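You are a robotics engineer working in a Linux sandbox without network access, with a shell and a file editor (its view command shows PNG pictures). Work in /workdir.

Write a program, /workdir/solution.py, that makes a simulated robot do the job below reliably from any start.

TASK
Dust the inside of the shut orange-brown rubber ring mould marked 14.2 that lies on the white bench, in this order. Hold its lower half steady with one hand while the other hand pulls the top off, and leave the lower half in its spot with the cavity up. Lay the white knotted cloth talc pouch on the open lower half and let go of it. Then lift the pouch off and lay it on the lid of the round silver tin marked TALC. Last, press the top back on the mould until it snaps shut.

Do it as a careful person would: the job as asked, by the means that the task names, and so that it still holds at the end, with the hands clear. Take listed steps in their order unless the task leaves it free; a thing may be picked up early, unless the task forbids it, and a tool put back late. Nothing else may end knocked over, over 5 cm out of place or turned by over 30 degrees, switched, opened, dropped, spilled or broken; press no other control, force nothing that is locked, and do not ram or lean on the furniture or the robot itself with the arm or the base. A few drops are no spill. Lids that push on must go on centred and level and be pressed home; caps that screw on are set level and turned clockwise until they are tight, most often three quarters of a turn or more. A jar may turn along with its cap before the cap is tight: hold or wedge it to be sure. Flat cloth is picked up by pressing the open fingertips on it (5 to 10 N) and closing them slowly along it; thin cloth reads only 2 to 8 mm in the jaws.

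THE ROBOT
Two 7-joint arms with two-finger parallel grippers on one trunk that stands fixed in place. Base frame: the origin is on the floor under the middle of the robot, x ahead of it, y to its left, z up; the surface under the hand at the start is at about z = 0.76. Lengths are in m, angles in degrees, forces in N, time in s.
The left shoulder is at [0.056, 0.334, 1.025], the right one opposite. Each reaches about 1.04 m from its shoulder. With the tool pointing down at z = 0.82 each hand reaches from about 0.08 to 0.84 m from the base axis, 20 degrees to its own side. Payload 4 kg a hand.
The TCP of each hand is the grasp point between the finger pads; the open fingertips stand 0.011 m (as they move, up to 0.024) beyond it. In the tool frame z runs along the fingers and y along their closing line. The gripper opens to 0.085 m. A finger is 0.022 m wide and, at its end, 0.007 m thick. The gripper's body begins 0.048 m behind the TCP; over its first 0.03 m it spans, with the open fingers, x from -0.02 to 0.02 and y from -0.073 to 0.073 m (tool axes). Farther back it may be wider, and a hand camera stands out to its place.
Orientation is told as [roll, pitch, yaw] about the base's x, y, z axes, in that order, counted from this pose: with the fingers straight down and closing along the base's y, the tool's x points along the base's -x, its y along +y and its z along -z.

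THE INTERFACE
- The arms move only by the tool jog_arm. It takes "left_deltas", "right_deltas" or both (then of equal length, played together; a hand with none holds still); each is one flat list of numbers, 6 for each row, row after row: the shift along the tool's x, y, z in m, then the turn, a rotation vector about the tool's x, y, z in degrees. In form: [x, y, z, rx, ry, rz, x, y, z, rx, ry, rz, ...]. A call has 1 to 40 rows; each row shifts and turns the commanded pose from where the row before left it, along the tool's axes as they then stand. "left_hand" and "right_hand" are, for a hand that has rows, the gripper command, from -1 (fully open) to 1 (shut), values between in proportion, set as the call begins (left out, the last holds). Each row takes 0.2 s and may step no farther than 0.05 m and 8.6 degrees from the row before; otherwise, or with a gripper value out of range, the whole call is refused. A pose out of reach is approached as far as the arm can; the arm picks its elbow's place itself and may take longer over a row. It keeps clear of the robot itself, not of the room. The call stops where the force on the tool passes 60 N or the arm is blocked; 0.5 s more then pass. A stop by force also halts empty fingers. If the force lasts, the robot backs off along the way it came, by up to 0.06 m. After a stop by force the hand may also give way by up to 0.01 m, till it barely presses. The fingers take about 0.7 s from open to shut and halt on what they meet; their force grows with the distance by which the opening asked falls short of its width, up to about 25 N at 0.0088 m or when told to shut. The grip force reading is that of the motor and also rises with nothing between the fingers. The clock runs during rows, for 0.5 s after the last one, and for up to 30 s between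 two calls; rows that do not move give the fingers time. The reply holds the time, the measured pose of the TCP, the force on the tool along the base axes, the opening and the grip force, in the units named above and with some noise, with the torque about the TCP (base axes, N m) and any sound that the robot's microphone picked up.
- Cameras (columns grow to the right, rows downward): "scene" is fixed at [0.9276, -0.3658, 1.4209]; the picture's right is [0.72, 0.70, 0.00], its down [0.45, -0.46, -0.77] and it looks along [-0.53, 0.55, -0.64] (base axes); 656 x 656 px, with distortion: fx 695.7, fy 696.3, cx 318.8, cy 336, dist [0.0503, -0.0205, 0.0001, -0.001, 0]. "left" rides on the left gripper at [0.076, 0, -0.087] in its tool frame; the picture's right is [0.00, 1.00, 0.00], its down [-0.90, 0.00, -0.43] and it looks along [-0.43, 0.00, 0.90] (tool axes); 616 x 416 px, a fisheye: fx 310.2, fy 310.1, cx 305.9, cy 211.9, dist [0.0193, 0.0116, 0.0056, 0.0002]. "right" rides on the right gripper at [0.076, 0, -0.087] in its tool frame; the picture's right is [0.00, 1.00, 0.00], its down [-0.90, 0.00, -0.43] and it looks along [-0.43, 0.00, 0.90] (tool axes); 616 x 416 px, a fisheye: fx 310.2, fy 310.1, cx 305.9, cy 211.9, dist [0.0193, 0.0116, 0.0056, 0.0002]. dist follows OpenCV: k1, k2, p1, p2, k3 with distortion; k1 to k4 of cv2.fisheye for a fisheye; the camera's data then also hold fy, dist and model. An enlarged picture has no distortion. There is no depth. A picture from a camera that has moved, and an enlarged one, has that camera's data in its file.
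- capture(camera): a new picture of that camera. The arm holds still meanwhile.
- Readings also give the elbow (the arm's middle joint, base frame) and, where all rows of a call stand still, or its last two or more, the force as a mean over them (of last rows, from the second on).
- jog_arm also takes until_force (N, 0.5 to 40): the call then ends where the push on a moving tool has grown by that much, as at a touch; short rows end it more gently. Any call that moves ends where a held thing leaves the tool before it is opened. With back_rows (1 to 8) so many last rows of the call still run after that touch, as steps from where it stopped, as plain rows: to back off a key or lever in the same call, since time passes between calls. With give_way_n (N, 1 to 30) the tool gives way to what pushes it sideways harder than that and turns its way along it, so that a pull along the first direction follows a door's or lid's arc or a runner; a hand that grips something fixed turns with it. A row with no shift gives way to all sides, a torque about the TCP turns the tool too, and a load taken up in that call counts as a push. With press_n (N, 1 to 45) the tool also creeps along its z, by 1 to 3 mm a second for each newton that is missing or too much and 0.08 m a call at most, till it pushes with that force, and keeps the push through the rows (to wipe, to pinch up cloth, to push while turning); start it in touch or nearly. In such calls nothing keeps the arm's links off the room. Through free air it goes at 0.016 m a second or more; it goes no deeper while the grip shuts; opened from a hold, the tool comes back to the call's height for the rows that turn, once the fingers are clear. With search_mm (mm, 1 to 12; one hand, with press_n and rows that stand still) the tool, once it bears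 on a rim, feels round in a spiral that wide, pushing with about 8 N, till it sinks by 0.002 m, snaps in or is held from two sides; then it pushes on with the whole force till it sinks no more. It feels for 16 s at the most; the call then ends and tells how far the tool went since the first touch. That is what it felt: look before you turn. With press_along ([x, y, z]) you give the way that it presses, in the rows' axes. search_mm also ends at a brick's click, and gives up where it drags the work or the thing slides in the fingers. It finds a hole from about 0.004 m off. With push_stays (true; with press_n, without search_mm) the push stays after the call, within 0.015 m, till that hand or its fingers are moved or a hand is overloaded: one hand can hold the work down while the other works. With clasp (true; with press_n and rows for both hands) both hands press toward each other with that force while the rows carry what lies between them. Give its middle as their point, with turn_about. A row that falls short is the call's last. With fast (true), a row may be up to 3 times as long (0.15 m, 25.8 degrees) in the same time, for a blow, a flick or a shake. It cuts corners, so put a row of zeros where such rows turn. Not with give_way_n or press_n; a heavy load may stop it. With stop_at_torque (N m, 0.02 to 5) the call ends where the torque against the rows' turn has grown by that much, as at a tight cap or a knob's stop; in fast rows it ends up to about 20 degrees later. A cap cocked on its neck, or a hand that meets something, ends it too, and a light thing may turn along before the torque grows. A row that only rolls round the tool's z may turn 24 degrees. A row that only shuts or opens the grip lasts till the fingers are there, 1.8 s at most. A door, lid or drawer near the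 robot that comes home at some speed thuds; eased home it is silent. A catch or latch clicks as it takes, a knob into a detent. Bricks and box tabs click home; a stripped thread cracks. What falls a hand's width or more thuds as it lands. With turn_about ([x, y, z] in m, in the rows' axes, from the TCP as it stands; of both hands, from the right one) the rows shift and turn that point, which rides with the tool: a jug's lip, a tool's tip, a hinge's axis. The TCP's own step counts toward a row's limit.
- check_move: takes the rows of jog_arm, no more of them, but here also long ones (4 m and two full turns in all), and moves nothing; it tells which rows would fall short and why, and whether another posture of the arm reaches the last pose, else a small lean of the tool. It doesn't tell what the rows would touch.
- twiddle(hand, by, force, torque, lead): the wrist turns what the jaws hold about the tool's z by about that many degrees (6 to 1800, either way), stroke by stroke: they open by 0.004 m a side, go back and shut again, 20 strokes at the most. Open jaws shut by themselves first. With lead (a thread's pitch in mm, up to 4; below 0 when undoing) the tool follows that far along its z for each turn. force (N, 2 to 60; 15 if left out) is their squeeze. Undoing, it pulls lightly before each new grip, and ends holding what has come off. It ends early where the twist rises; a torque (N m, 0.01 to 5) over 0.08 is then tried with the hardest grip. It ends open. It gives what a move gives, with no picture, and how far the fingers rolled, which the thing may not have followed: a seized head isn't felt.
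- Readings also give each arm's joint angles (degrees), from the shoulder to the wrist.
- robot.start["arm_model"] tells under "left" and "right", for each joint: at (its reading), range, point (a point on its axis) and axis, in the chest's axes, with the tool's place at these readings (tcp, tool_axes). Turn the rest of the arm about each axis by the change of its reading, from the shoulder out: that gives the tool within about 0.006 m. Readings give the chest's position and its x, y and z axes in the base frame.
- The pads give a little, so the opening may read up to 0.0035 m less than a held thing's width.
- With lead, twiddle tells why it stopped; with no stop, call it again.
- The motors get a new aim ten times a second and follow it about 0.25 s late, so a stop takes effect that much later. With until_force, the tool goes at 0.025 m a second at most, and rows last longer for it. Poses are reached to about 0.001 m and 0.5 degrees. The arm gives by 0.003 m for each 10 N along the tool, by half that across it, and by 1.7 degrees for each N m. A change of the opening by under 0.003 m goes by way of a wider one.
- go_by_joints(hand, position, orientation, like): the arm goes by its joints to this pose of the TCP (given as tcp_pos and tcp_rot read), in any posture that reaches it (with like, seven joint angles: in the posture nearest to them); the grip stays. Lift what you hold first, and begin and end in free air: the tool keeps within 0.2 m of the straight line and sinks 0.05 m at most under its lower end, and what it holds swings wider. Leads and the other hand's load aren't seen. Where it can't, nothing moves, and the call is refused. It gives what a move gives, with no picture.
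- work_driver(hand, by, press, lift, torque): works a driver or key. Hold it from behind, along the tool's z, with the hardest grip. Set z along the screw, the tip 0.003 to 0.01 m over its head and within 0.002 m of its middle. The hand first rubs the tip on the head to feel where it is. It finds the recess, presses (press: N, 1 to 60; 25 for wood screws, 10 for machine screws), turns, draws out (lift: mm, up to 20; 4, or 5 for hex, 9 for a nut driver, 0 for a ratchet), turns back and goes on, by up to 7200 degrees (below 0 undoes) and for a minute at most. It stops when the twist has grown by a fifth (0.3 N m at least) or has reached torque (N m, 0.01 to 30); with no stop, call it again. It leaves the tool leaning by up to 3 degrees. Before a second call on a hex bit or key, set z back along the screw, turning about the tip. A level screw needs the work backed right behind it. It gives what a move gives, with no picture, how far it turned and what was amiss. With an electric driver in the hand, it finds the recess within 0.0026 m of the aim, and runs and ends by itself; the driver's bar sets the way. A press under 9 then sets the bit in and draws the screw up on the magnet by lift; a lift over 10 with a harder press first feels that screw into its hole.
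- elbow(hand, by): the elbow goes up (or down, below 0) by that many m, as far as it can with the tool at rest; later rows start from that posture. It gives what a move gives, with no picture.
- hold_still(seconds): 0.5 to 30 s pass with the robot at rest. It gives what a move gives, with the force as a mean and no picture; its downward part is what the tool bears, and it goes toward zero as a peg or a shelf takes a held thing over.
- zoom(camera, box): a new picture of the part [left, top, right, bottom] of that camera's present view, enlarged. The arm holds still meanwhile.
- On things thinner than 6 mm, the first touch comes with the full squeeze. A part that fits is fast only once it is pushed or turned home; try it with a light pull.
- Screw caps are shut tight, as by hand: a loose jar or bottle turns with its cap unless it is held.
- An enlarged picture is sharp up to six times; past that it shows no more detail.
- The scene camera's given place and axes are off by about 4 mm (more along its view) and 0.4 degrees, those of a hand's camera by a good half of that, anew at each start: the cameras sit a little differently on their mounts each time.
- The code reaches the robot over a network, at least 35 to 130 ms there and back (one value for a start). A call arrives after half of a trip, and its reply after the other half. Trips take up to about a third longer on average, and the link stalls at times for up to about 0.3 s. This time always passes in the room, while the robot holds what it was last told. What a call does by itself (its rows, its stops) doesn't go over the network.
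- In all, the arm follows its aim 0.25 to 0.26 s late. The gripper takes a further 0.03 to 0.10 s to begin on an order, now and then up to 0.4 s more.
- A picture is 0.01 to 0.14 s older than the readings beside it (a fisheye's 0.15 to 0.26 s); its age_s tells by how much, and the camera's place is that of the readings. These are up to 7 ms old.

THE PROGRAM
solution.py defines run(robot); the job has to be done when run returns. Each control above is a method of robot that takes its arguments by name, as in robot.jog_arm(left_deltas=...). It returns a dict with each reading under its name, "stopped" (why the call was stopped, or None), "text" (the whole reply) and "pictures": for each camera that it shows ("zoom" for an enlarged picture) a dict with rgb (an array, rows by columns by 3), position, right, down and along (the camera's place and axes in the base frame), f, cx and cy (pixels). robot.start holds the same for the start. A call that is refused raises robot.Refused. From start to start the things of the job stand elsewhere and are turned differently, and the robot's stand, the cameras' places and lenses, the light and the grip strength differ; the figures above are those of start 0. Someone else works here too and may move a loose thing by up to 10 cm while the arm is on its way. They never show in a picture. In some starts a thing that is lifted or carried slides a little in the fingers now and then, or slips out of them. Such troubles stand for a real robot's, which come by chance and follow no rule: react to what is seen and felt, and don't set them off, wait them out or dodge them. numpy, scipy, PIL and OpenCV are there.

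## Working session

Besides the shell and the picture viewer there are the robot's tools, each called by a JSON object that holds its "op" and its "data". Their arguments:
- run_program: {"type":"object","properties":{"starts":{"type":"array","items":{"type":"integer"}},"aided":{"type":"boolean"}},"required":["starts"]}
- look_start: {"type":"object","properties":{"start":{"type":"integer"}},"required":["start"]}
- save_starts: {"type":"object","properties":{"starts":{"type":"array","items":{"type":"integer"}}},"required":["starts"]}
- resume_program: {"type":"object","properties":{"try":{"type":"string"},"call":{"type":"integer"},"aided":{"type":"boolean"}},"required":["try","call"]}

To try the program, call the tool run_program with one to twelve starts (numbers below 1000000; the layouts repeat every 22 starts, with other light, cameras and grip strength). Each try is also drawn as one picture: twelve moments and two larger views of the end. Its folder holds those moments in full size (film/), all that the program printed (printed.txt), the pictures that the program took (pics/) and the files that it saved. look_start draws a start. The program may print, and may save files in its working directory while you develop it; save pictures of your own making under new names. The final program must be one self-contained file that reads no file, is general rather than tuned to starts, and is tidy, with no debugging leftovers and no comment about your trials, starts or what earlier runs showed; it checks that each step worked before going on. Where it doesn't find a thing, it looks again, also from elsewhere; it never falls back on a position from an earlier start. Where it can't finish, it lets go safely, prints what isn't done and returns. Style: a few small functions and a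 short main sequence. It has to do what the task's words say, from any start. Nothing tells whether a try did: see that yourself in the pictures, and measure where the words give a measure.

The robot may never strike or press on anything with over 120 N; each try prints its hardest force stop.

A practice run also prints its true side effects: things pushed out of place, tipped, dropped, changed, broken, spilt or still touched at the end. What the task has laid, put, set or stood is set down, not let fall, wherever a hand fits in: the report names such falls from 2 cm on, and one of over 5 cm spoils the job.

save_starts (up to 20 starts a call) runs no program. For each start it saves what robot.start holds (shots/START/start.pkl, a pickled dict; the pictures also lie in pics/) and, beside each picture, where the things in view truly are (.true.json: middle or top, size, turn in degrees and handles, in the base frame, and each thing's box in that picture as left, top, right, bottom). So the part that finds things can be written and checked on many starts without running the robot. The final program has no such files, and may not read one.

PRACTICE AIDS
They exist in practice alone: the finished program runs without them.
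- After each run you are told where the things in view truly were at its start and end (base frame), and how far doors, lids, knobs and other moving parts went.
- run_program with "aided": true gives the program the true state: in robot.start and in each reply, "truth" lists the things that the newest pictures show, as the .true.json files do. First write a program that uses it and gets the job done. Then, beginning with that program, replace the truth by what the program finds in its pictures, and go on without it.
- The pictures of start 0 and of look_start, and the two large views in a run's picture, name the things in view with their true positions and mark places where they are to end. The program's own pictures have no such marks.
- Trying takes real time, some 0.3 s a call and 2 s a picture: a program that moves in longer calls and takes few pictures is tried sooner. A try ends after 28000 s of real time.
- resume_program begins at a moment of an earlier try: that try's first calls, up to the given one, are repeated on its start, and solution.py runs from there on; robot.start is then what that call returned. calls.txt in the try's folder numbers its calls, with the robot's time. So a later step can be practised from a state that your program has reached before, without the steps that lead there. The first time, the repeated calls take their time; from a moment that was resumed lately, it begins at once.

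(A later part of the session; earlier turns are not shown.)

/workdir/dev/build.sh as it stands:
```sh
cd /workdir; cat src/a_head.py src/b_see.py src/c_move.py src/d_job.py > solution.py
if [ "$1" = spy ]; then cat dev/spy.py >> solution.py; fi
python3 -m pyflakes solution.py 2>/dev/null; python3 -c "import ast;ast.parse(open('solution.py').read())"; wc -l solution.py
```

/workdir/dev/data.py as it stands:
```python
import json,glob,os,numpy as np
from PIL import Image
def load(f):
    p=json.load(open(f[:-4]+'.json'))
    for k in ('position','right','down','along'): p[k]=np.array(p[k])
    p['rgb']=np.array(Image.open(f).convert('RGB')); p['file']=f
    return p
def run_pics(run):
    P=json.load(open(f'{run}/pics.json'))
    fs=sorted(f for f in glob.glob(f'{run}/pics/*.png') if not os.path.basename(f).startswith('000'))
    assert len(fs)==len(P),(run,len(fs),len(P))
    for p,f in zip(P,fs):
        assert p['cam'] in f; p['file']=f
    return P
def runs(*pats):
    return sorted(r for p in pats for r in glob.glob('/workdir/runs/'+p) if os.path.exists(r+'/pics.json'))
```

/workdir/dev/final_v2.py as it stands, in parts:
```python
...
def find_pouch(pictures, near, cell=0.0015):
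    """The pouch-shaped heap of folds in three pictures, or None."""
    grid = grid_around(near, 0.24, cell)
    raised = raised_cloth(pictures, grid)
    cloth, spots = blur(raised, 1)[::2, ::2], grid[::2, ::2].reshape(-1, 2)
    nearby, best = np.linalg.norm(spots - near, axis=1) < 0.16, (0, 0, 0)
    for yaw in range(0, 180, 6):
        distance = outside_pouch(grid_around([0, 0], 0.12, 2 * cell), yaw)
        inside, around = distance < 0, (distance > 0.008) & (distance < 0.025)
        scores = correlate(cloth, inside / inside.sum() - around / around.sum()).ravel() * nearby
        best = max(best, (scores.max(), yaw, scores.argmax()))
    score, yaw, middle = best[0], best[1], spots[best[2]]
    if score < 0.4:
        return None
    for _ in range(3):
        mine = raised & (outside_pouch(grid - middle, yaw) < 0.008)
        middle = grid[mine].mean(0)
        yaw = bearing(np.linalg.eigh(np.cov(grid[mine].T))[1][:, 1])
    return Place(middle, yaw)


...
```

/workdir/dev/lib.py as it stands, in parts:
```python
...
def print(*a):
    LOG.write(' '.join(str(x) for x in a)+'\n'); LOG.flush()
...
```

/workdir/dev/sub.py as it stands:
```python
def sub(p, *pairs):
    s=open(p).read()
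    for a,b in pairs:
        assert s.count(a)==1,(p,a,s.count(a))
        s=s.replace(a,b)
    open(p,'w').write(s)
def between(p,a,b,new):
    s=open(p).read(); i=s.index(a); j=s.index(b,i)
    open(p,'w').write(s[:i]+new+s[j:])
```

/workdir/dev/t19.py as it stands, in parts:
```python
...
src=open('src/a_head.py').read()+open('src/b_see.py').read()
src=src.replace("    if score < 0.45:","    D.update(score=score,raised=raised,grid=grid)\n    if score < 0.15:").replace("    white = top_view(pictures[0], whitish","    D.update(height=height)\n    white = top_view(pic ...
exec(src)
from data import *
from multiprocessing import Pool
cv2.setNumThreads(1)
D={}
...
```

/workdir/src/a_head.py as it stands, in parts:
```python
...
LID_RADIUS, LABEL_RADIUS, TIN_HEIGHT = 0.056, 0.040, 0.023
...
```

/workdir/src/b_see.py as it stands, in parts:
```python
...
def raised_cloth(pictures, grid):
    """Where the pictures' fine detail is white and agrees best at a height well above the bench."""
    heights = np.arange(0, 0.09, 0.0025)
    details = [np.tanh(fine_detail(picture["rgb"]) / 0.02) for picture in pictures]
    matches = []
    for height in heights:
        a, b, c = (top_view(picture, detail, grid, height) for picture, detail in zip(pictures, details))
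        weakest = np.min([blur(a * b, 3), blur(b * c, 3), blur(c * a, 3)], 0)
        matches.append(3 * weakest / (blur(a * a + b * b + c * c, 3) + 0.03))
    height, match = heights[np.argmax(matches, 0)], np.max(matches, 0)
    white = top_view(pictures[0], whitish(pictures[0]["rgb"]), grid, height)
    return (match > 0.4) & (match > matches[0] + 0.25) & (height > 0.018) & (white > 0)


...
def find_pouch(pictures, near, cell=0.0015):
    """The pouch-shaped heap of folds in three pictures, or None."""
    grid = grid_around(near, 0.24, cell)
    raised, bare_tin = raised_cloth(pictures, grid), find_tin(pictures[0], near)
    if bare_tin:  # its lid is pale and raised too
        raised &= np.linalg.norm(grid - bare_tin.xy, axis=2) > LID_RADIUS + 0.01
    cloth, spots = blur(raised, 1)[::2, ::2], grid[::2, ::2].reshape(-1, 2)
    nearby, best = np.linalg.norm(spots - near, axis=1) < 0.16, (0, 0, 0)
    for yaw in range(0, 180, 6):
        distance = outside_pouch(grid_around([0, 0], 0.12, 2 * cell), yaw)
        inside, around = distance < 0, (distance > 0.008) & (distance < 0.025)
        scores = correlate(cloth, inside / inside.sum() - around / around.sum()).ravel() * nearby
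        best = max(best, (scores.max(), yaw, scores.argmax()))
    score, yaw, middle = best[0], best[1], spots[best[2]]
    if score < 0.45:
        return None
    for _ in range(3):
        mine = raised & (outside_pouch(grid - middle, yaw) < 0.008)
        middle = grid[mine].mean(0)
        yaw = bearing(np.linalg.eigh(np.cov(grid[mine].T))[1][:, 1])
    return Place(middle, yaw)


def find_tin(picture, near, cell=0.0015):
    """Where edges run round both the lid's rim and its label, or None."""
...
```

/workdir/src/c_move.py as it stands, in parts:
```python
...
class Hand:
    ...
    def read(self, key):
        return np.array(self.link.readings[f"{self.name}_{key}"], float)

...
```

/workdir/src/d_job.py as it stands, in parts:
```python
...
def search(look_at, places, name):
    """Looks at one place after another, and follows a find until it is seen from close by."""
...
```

{"op": "run_program", "data": {"starts": [2011,2013]}}

```text
start 2011: the program ran to its end; ended at 239 s after 157 calls; force stops 0; side effects: none; picture: runs/041_start2011/film.png
truly, at the start (base frame, m): ring mould middle [0.57, -0.1, 0.77], turned -90.0 degrees; talc pouch middle [0.667, 0.291, 0.778]; talc tin lid middle [0.795, 0.1, 0.778], turned -90.0 degrees; mould top middle [0.57, -0.1, 0.786], turned -90.0 degrees; power switch middle [0.745, 0.372, 0.964], turned to 90.0 degrees (shut 0.0, open 90.0); wax ring middle [0.791, -0.06, 0.767], turned -104.0 degrees; steel ring tray middle [0.8, -0.07, 0.768], turned -88.0 degrees; wax ring middle [0.796, -0.019, 0.767], turned -82.0 degrees; bench scale tare button middle [0.784, -0.325, 0.779], slid to -0.0 (shut 0.0, open 0.002); bench scale middle [0.87, -0.27, 0.769], turned -90.0 degrees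; talc tin middle [0.795, 0.1, 0.771], turned -90.0 degrees; stop key middle [0.856, 0.475, 0.989], slid to -0.0 (shut 0.0, open 0.002)
truly, at the end (base frame, m): ring mould middle [0.57, -0.098, 0.77], turned -90.0 degrees; talc pouch middle [0.8, 0.106, 0.801]; talc tin lid middle [0.795, 0.1, 0.778], turned -90.0 degrees; mould top middle [0.57, -0.098, 0.786], turned -90.0 degrees; wax ring middle [0.791, -0.06, 0.767], turned -104.0 degrees; steel ring tray middle [0.8, -0.07, 0.768], turned -88.0 degrees; wax ring middle [0.796, -0.019, 0.767], turned -82.0 degrees; bench scale tare button middle [0.784, -0.325, 0.779], slid to -0.0 (shut 0.0, open 0.002); talc tin middle [0.795, 0.1, 0.771], turned -90.0 degrees; bench scale middle [0.87, -0.27, 0.769], turned -90.0 degrees; rubber stamp middle [0.79, -0.44, 0.796], turned -84.0 degrees; wax offcut middle [0.902, -0.003, 0.764], turned -50.0 degrees; ring size mandrel middle [0.97, -0.08, 0.837], turned -90.0 degrees; wax offcut middle [0.931, 0.129, 0.767], turned -80.0 degrees
truly, parts that move: power switch turns from 0 (shut) to 90 (open) degrees: 90 at the start, 90 to 90 on the way, 90 at the end; bench scale tare button slides from 0 (shut) to 2 (open) mm: -0 at the start, -0 to -0 on the way, -0 at the end; stop key slides from 0 (shut) to 2 (open) mm: -0 at the start, -0 to -0 on the way, -0 at the end; top unit drawer slides from 0 (shut) to 370 (open) mm: -0 at the start, -0 to -0 on the way, -0 at the end; second unit drawer slides from 0 (shut) to 370 (open) mm: 0 at the start, 0 to 0 on the way, 0 at the end; third program key slides from 0 (shut) to 2 (open) mm: -0 at the start, -0 to -0 on the way, -0 at the end; zero key slides from 0 (shut) to 2 (open) mm: -0 at the start, -0 to -0 on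 the way, -0 at the end; time minus key slides from 0 (shut) to 2 (open) mm: -0 at the start, -0 to -0 on the way, -0 at the end
Done.

start 2013: the program ran to its end; ended at 223 s after 154 calls; force stops 0; side effects: none; picture: runs/041_start2013/film.png
truly, at the start (base frame, m): ring mould middle [0.57, -0.1, 0.77], turned -90.0 degrees; talc pouch middle [0.633, 0.088, 0.778]; talc tin lid middle [0.795, 0.1, 0.778], turned -90.0 degrees; mould top middle [0.57, -0.1, 0.786], turned -90.0 degrees; wax ring middle [0.791, -0.06, 0.767], turned -104.0 degrees; bench scale tare button middle [0.784, -0.325, 0.779], slid to -0.0 (shut 0.0, open 0.002); emergency stop middle [0.755, 0.363, 1.057], slid to 0.0 (shut 0.0, open 0.007); steel ring tray middle [0.8, -0.07, 0.768], turned -88.0 degrees; wax ring middle [0.796, -0.019, 0.767], turned -82.0 degrees; power switch middle [0.745, 0.372, 0.964], turned to 90.0 degrees (shut 0.0, open 90.0); bench scale middle [0.87, -0.27, 0.769], turned -90.0 degrees; rubber stamp middle [0.79, -0.44, 0.796], turned -84.0 degrees
truly, at the end (base frame, m): ring mould middle [0.57, -0.097, 0.77], turned -89.0 degrees; talc pouch middle [0.801, 0.098, 0.801]; talc tin lid middle [0.795, 0.1, 0.778], turned -90.0 degrees; mould top middle [0.57, -0.097, 0.786], turned -89.0 degrees; wax ring middle [0.791, -0.06, 0.767], turned -104.0 degrees; steel ring tray middle [0.8, -0.07, 0.768], turned -88.0 degrees; wax ring middle [0.796, -0.019, 0.767], turned -82.0 degrees; bench scale tare button middle [0.784, -0.325, 0.779], slid to -0.0 (shut 0.0, open 0.002); talc tin middle [0.795, 0.1, 0.771], turned -90.0 degrees; bench scale middle [0.87, -0.27, 0.769], turned -90.0 degrees; rubber stamp middle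 [0.79, -0.44, 0.796], turned -84.0 degrees; wax offcut middle [0.902, -0.003, 0.764], turned -50.0 degrees; ring size mandrel middle [0.97, -0.08, 0.837], turned -90.0 degrees
truly, parts that move: bench scale tare button slides from 0 (shut) to 2 (open) mm: -0 at the start, -0 to -0 on the way, -0 at the end; emergency stop slides from 0 (shut) to 7 (open) mm: 0 at the start, 0 to 0 on the way, 0 at the end; power switch turns from 0 (shut) to 90 (open) degrees: 90 at the start, 90 to 90 on the way, 90 at the end; heat key slides from 0 (shut) to 2 (open) mm: -0 at the start, -0 to -0 on the way, -0 at the end; top unit drawer slides from 0 (shut) to 370 (open) mm: -0 at the start, -0 to -0 on the way, -0 at the end; second unit drawer slides from 0 (shut) to 370 (open) mm: 0 at the start, 0 to 0 on the way, 0 at the end; zero key slides from 0 (shut) to 2 (open) mm: -0 at the start, -0 to -0 on the way, -0 at the end; time minus key slides from 0 (shut) to 2 (open) mm: -0 at the start, -0 to -0 on the way, -0 at the end
Done.
```

View /workdir/runs/041_start2011/film.png

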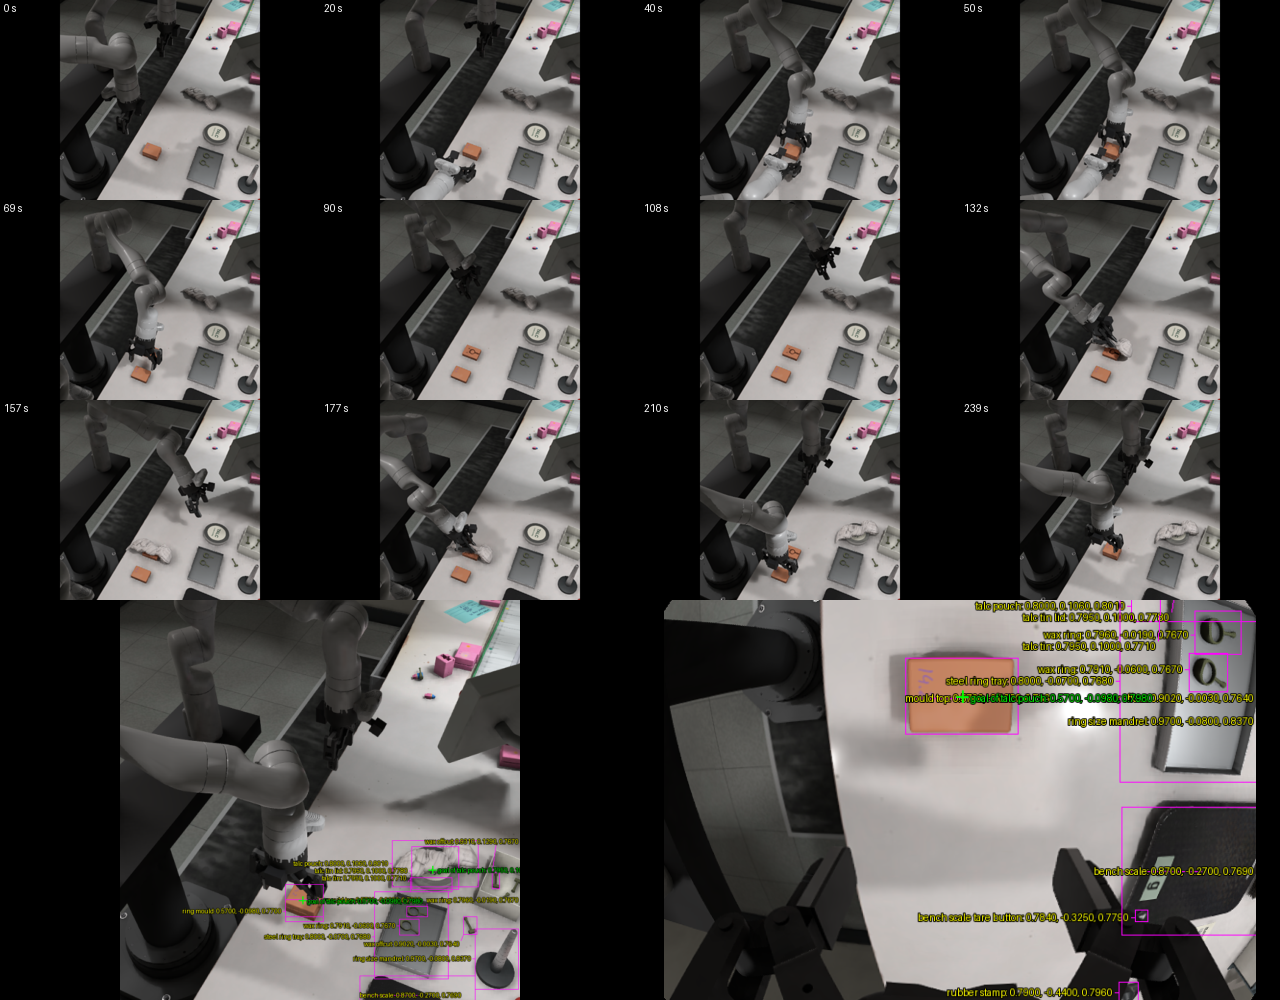

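```bash
cd /workdir && grep -n -E "find_pouch|find_tin" runs/041_start2011/log.txt runs/041_start2013/log.txt
```

```text
runs/041_start2011/log.txt:67:   > find_tin None
runs/041_start2011/log.txt:68:   > find_pouch None
runs/041_start2011/log.txt:78:   > find_tin None
runs/041_start2011/log.txt:79:   > find_pouch (0.6535 0.2882 yaw 163.3 h 0.0000 t 0.0)
runs/041_start2011/log.txt:89:   > find_tin (0.7960 0.0962 yaw 0.0 h 0.0230 t 0.0)
runs/041_start2011/log.txt:90:   > find_pouch (0.6640 0.2887 yaw 161.7 h 0.0000 t 0.0)
runs/041_start2011/log.txt:109:   > find_tin None
runs/041_start2011/log.txt:110:   > find_pouch (0.5647 -0.0998 yaw -170.1 h 0.0000 t 0.0)
runs/041_start2011/log.txt:114:   > find_tin (0.7948 0.0974 yaw 0.0 h 0.0230 t 0.0)
runs/041_start2011/log.txt:118:   > find_tin (0.7933 0.0989 yaw 0.0 h 0.0230 t 0.0)
runs/041_start2011/log.txt:128:   > find_tin None
runs/041_start2011/log.txt:129:   > find_pouch (0.5645 -0.0991 yaw -169.5 h 0.0000 t 0.0)
runs/041_start2011/log.txt:148:   > find_tin None
runs/041_start2011/log.txt:149:   > find_pouch (0.7848 0.1050 yaw -138.4 h 0.0000 t 0.0)
runs/041_start2013/log.txt:70:   > find_tin None
runs/041_start2013/log.txt:71:   > find_pouch (0.6361 0.0951 yaw 51.0 h 0.0000 t 0.0)
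runs/041_start2013/log.txt:81:   > find_tin (0.7951 0.0996 yaw 0.0 h 0.0230 t 0.0)
runs/041_start2013/log.txt:82:   > find_pouch (0.6367 0.0910 yaw 53.5 h 0.0000 t 0.0)
runs/041_start2013/log.txt:101:   > find_tin None
runs/041_start2013/log.txt:102:   > find_pouch (0.5703 -0.1064 yaw -168.1 h 0.0000 t 0.0)
runs/041_start2013/log.txt:106:   > find_tin (0.7967 0.0992 yaw 0.0 h 0.0230 t 0.0)
runs/041_start2013/log.txt:110:   > find_tin (0.7967 0.1007 yaw 0.0 h 0.0230 t 0.0)
runs/041_start2013/log.txt:120:   > find_tin None
runs/041_start2013/log.txt:121:   > find_pouch (0.5723 -0.1055 yaw -166.6 h 0.0000 t 0.0)
runs/041_start2013/log.txt:140:   > find_tin None
runs/041_start2013/log.txt:141:   > find_pouch (0.7955 0.1034 yaw -142.4 h 0.0000 t 0.0)
```

```bash
cd /workdir && cat dev/t19.py; cat dev/lib.py | head -60; ls runs/041_start2011 runs/041_start2011/pics | head -50; du -sh runs; nproc
```

```text
import sys,glob,pickle; sys.path.insert(0,'dev')
src=open('src/a_head.py').read()+open('src/b_see.py').read()
src=src.replace("    if score < 0.45:","    D.update(score=score,raised=raised,grid=grid)\n    if score < 0.15:").replace("    white = top_view(pictures[0], whitish","    D.update(height=height)\n    white = top_view(pictures[0], whitish")
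exec(src)
from data import *
from multiprocessing import Pool
cv2.setNumThreads(1)
D={}
def triples(r):
    fs=sorted(glob.glob(r+'/pics/*_left.png'))[1:]
    sets=[fs[0::2],fs[1::2]] if '039_' in r else [fs]
    for fs in sets:
        pos=[np.array(json.load(open(f[:-4]+'.json'))['position'][:2]) for f in fs]
        for i in range(len(fs)-2):
            if gap(pos[i+1]-pos[i],[-0.04,0.025])<0.008 and gap(pos[i+2]-pos[i+1],[0,-0.05])<0.008: yield fs[i:i+3]
def one(fs):
    pics=[load(f) for f in fs]; near=pics[0]['position'][:2]+[0.04,0]
    p=find_pouch(pics,near); t=find_tin(pics[0],near)
    s=f"{fs[0][18:].replace('/pics','')[:-9]} near {near.round(2)} score {D['score']:.2f}"
    if p:
        mine=D['raised']&(outside_pouch(D['grid']-p.xy,p.yaw)<0.008)
        sd=np.sqrt(np.linalg.eigvalsh(np.cov(D['grid'][mine].T)))
        s+=f" at {p.xy.round(3)} yaw {p.yaw%180:3.0f} h {(1000*np.percentile(D['height'][mine],[25,50,75])).round()} sd {(1000*sd).round()}"
        if t and gap(t.xy,p.xy)<0.05: s+=' TIN'
    return s,D['score']
if __name__=='__main__':
    J=[t for r in sorted(glob.glob('/workdir/runs/'+sys.argv[1])) for t in triples(r)]
    for s,sc in Pool(2).map(one,J):
        if sc>=0.15: print(s)
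import numpy as np, cv2
from scipy.spatial.transform import Rotation as Rot
R0 = np.diag([-1.0, 1.0, -1.0])
def rpy(r,p,y): return Rot.from_euler('xyz',[r,p,y],degrees=True).as_matrix()@R0
def tool(zdir, xhint):
    z=np.array(zdir,float); z/=np.linalg.norm(z)
    x=np.array(xhint,float); x-=z*(x@z); x/=np.linalg.norm(x)
    return np.column_stack([x,np.cross(z,x),z])
def tipext(w):
    s=-0.094+w/2/0.057
    return 0.011+0.057*(np.sqrt(1-s*s)-0.759)
LOG=open('log.txt','w')
def print(*a):
    LOG.write(' '.join(str(x) for x in a)+'\n'); LOG.flush()
class Bot:
    def __init__(s,robot): s.r=robot; s.st=robot.start
    def pose(s,h): return np.array(s.st[h+'_tcp_pos'],float), rpy(*s.st[h+'_tcp_rot'])
    def rows(s,h,p,R,n=None,step=0.04,turn=8.0):
        p0,Ra=s.pose(h)
        if p is None: p=p0
        if R is None: R=Ra
        rv=Rot.from_matrix(Ra.T@R).as_rotvec(); d=np.array(p)-p0
        if n is None: n=int(max(1,np.ceil(np.linalg.norm(d)/step),np.ceil(np.degrees(np.linalg.norm(rv))/turn)))
        out=[]
        for i in range(n):
            Ri=Ra@Rot.from_rotvec(rv*i/n).as_matrix()
            out+=list(Ri.T@d/n)+list(np.degrees(rv)/n)
        return [float(v) for v in out]
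    def call(s,name,**k):
        s.st=getattr(s.r,name)(**k); return s.st
    def move(s,h,p=None,R=None,grip=None,n=None,step=0.04,**k):
        a={h+'_deltas':s.rows(h,p,R,n,step)}
        if grip is not None: a[h+'_hand']=float(np.clip(1-2*grip/0.085,-1,1))
        s.call('jog_arm',**a,**k); s.show(h); return s.st
    def shift(s,h,d,n=1,grip=None,**k):
        R=s.pose(h)[1]
        a={h+'_deltas':[float(v) for v in list(R.T@np.array(d,float)/n)+[0,0,0]]*n}
        if grip is not None: a[h+'_hand']=float(np.clip(1-2*grip/0.085,-1,1))
        s.call('jog_arm',**a,**k); s.show(h); return s.st
    def roll(s,h,deg):
        n=int(np.ceil(abs(deg)/23))
        s.call('jog_arm',**{h+'_deltas':[0,0,0,0,0,deg/n]*n}); s.show(h)
    def show(s,h):
        t=s.st
        ex=[l for l in t['text'].split('\n') if not l.startswith(('time','left_','right_','chest','left joints','right joints'))]
        print(t['time'],h,t[h+'_tcp_pos'],t[h+'_tcp_rot'],'F',t[h+'_contact_force'],'T',t[h+'_torque'],'w',t[h+'_gripper_width'],t[h+'_finger_force'],'STOP '+str(t['stopped']) if t['stopped'] else '','j7',t[h+'_joint angles'][6],ex or '')
def project(pic,P):
    P=np.atleast_2d(P)-pic['position']
    c=np.stack([P@pic['right'],P@pic['down'],P@pic['along']],1)
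    K=np.array([[pic['f'],0,pic['cx']],[0,pic.get('fy',pic['f']),pic['cy']],[0,0,1.]])
    d=np.array(pic.get('dist',[0,0,0,0,0]),float)
    if pic.get('model')=='fisheye':
        return cv2.fisheye.projectPoints(c[None],np.zeros(3),np.zeros(3),K,d)[0][0]
    return cv2.projectPoints(c,np.zeros(3),np.zeros(3),K,d)[0][:,0]
def truth(st,name):
    return [t for t in st['truth'] if t['name']==name][0]
def zoom_at(b,cam,P,half):
    pic=b.r.capture(camera=cam)['pictures'][cam]
    u,v=project(pic,np.array(P))[0]
    H,W=pic['rgb'].shape[:2]
runs/041_start2011:
calls.txt
film
film.png
log.txt
pics
pics.json
printed.txt
solution.py

runs/041_start2011/pics:
000_left.json
000_left.png
000_right.json
000_right.png
000_scene.json
000_scene.png
003_right.json
003_right.png
007_right.json
007_right.png
010_right.json
010_right.png
014_right.json
014_right.png
020_right.json
020_right.png
027_right.json
027_right.png
059_right.json
059_right.png
062_right.json
062_right.png
067_left.json
067_left.png
071_left.json
071_left.png
074_left.json
074_left.png
078_left.json
078_left.png
081_left.json
081_left.png
085_left.json
085_left.png
089_left.json
089_left.png
092_left.json
092_left.png
096_left.json
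294M	runs
2
```

```bash
cd /workdir && python3 - <<'E'
exec(open('dev/sub.py').read())
sub('src/b_see.py',('''    """Where the pictures' fine detail is white and agrees best at a height well above the bench."""
''','''    """Where the pictures' fine detail is white and agrees best at a height well above the bench or the tin's lid."""
'''),
('''    return (match > 0.4) & (match > matches[0] + 0.25) & (height > 0.018) & (white > 0)
''','''    tin = find_tin(pictures[0], grid.mean((0, 1)))
    on_lid = np.linalg.norm(grid - tin.xy, axis=2) < LID_RADIUS + 0.01 if tin else False
    lowest = np.where(on_lid, TIN_HEIGHT + 0.008, 0.018)
    return (match > 0.4) & (match > matches[0] + 0.25) & (height > lowest) & (white > 0)
'''),
('''    raised, bare_tin = raised_cloth(pictures, grid), find_tin(pictures[0], near)
    if bare_tin:  # its lid is pale and raised too
        raised &= np.linalg.norm(grid - bare_tin.xy, axis=2) > LID_RADIUS + 0.01
''','''    raised = raised_cloth(pictures, grid)
'''))
s=open('dev/t19.py').read()
s=s.replace("exec(src)","src=src.replace('    if score.max() > 0.58:','    D.update(ts=score.max())\\n    if score.max() > 0.58:')\nexec(src)")
s=s.replace("""score {D['score']:.2f}\"""","""score {D['score']:.2f} tin {D['ts']:.2f}\"""")
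open('dev/t19.py','w').write(s)
E
time python3 dev/t19.py '0[34]*' > /tmp/t19.txt; wc -l /tmp/t19.txt; awk '{print}' /tmp/t19.txt | python3 -c "
import sys,re
L=[l.rstrip() for l in sys.stdin]
for l in L:
    sc=float(re.search(r'score (\S+)',l).group(1))
    if sc<0.62 or 'TIN' in l: print(l)
print('pouch on tin:')
print(sorted(float(re.search(r'tin (\S+)',l).group(1)) for l in L if re.search(r'at \[(\S+)',l) and float(re.search(r'at \[(\S+)',l).group(1))>0.69 and float(re.search(r'score (\S+)',l).group(1))>0.6))
"
```

```text
95 /tmp/t19.txt
start2009/058 near [0.59 0.08] score 0.53 tin 0.37 at [0.579 0.262] yaw  49 h [30. 35. 38.] sd [17. 45.]
start2010/078 near [0.57 0.08] score 0.18 tin 0.35 at [0.616 0.294] yaw  41 h [30. 38. 40.] sd [14. 28.]
start2011/064 near [0.6  0.24] score 0.26 tin 0.39 at [0.637 0.289] yaw 161 h [30. 32. 35.] sd [13. 47.]
start2011/071 near [0.71 0.06] score 0.22 tin 0.83 at [0.701 0.279] yaw 168 h [32. 38. 40.] sd [13. 47.]
start2011/078 near [0.8 0.1] score 0.38 tin 0.77 at [0.705 0.279] yaw 109 h [28. 32. 40.] sd [17. 24.]
start2011/093 near [0.79 0.09] score 0.36 tin 0.78 at [0.7   0.278] yaw 117 h [30. 32. 40.] sd [18. 24.]
start2011/107 near [0.79 0.09] score 0.37 tin 0.79 at [0.703 0.279] yaw 128 h [30. 32. 40.] sd [18. 25.]
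start2011/122 near [0.8  0.09] score 0.31 tin 0.79 at [0.704 0.28 ] yaw 133 h [28. 32. 38.] sd [18. 23.]
start2011/136 near [0.8  0.09] score 0.34 tin 0.79 at [0.7   0.277] yaw 139 h [28. 30. 40.] sd [17. 24.]
start2011/151 near [0.79 0.09] score 0.34 tin 0.78 at [0.704 0.279] yaw  98 h [30. 35. 42.] sd [16. 28.]
start2011/165 near [0.79 0.09] score 0.34 tin 0.80 at [0.699 0.279] yaw 123 h [28. 32. 38.] sd [18. 27.]
start2011/178 near [0.8  0.09] score 0.32 tin 0.80 at [0.699 0.278] yaw 125 h [30. 32. 40.] sd [17. 23.]
start2011/191 near [0.79 0.09] score 0.36 tin 0.80 at [0.699 0.276] yaw 137 h [30. 32. 40.] sd [18. 25.]
start2011/205 near [0.8  0.09] score 0.34 tin 0.79 at [0.702 0.28 ] yaw 117 h [30. 32. 40.] sd [18. 25.]
start2013/091 near [ 0.58 -0.1 ] score 0.27 tin 0.42 at [ 0.529 -0.111] yaw 160 h [38. 42. 48.] sd [17. 37.]
start2013/098 near [0.59 0.08] score 0.31 tin 0.36 at [ 0.582 -0.106] yaw  14 h [42. 48. 50.] sd [16. 51.]
start2013/112 near [0.71 0.06] score 0.39 tin 0.79 at [ 0.624 -0.1  ] yaw  47 h [38. 45. 50.] sd [12. 28.]
start2013/118 near [0.8 0.1] score 0.17 tin 0.76 at [0.891 0.293] yaw  80 h [25. 32. 52.] sd [16. 31.]
start2013/130 near [0.79 0.1 ] score 0.21 tin 0.74 at [0.888 0.29 ] yaw  73 h [28. 40. 60.] sd [14. 33.]
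start2013/158 near [0.8  0.09] score 0.19 tin 0.75 at [0.886 0.292] yaw  92 h [30. 38. 50.] sd [15. 33.]
start2013/174 near [0.79 0.1 ] score 0.16 tin 0.71 at [0.887 0.301] yaw  81 h [28. 38. 52.] sd [16. 33.]
start2013/188 near [0.79 0.1 ] score 0.17 tin 0.75 at [0.891 0.302] yaw  69 h [28. 38. 50.] sd [14. 27.]
start2013/204 near [0.79 0.1 ] score 0.18 tin 0.73 at [0.886 0.298] yaw  61 h [28. 38. 55.] sd [15. 30.]
start2013/213 near [0.8 0.1] score 0.17 tin 0.75 at [0.884 0.281] yaw  85 h [30. 48. 65.] sd [16. 34.]
start2013/251 near [0.59 0.08] score 0.35 tin 0.35 at [ 0.581 -0.102] yaw  12 h [42. 48. 50.] sd [15. 53.]
start2013/264 near [0.71 0.06] score 0.44 tin 0.81 at [ 0.62  -0.102] yaw  46 h [38. 48. 52.] sd [14. 30.]
start2011/017 near [0.72 0.05] score 0.15 tin 0.85 at [0.709 0.27 ] yaw 174 h [28. 35. 40.] sd [10. 42.]
start2011/045 near [0.7 0.1] score 0.32 tin 0.86 at [0.664 0.295] yaw 158 h [28. 32. 35.] sd [16. 50.]
start2011/058 near [0.59 0.1 ] score 0.22 tin 0.46 at [0.633 0.296] yaw 143 h [30. 35. 38.] sd [17. 41.]
start2011/020 near [0.72 0.05] score 0.16 tin 0.86 at [0.708 0.269] yaw   6 h [28. 35. 38.] sd [12. 40.]
start2011/047 near [0.7 0.1] score 0.33 tin 0.85 at [0.667 0.294] yaw 159 h [28. 32. 38.] sd [17. 51.]
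start2011/060 near [0.59 0.1 ] score 0.22 tin 0.45 at [0.634 0.298] yaw 147 h [30. 35. 38.] sd [16. 42.]
pouch on tin:
[0.43, 0.43, 0.44, 0.44, 0.45, 0.45, 0.45, 0.45, 0.46, 0.46]
real	1m45.934s
user	3m13.990s
sys	0m3.263s
```

```bash
cd /workdir && bash dev/build.sh && awk 'length>120' solution.py; grep -n -i -E "dbg|truth|trial|start [0-9]" solution.py; cp solution.py dev/final_v3.py
```

```text
799 solution.py
```

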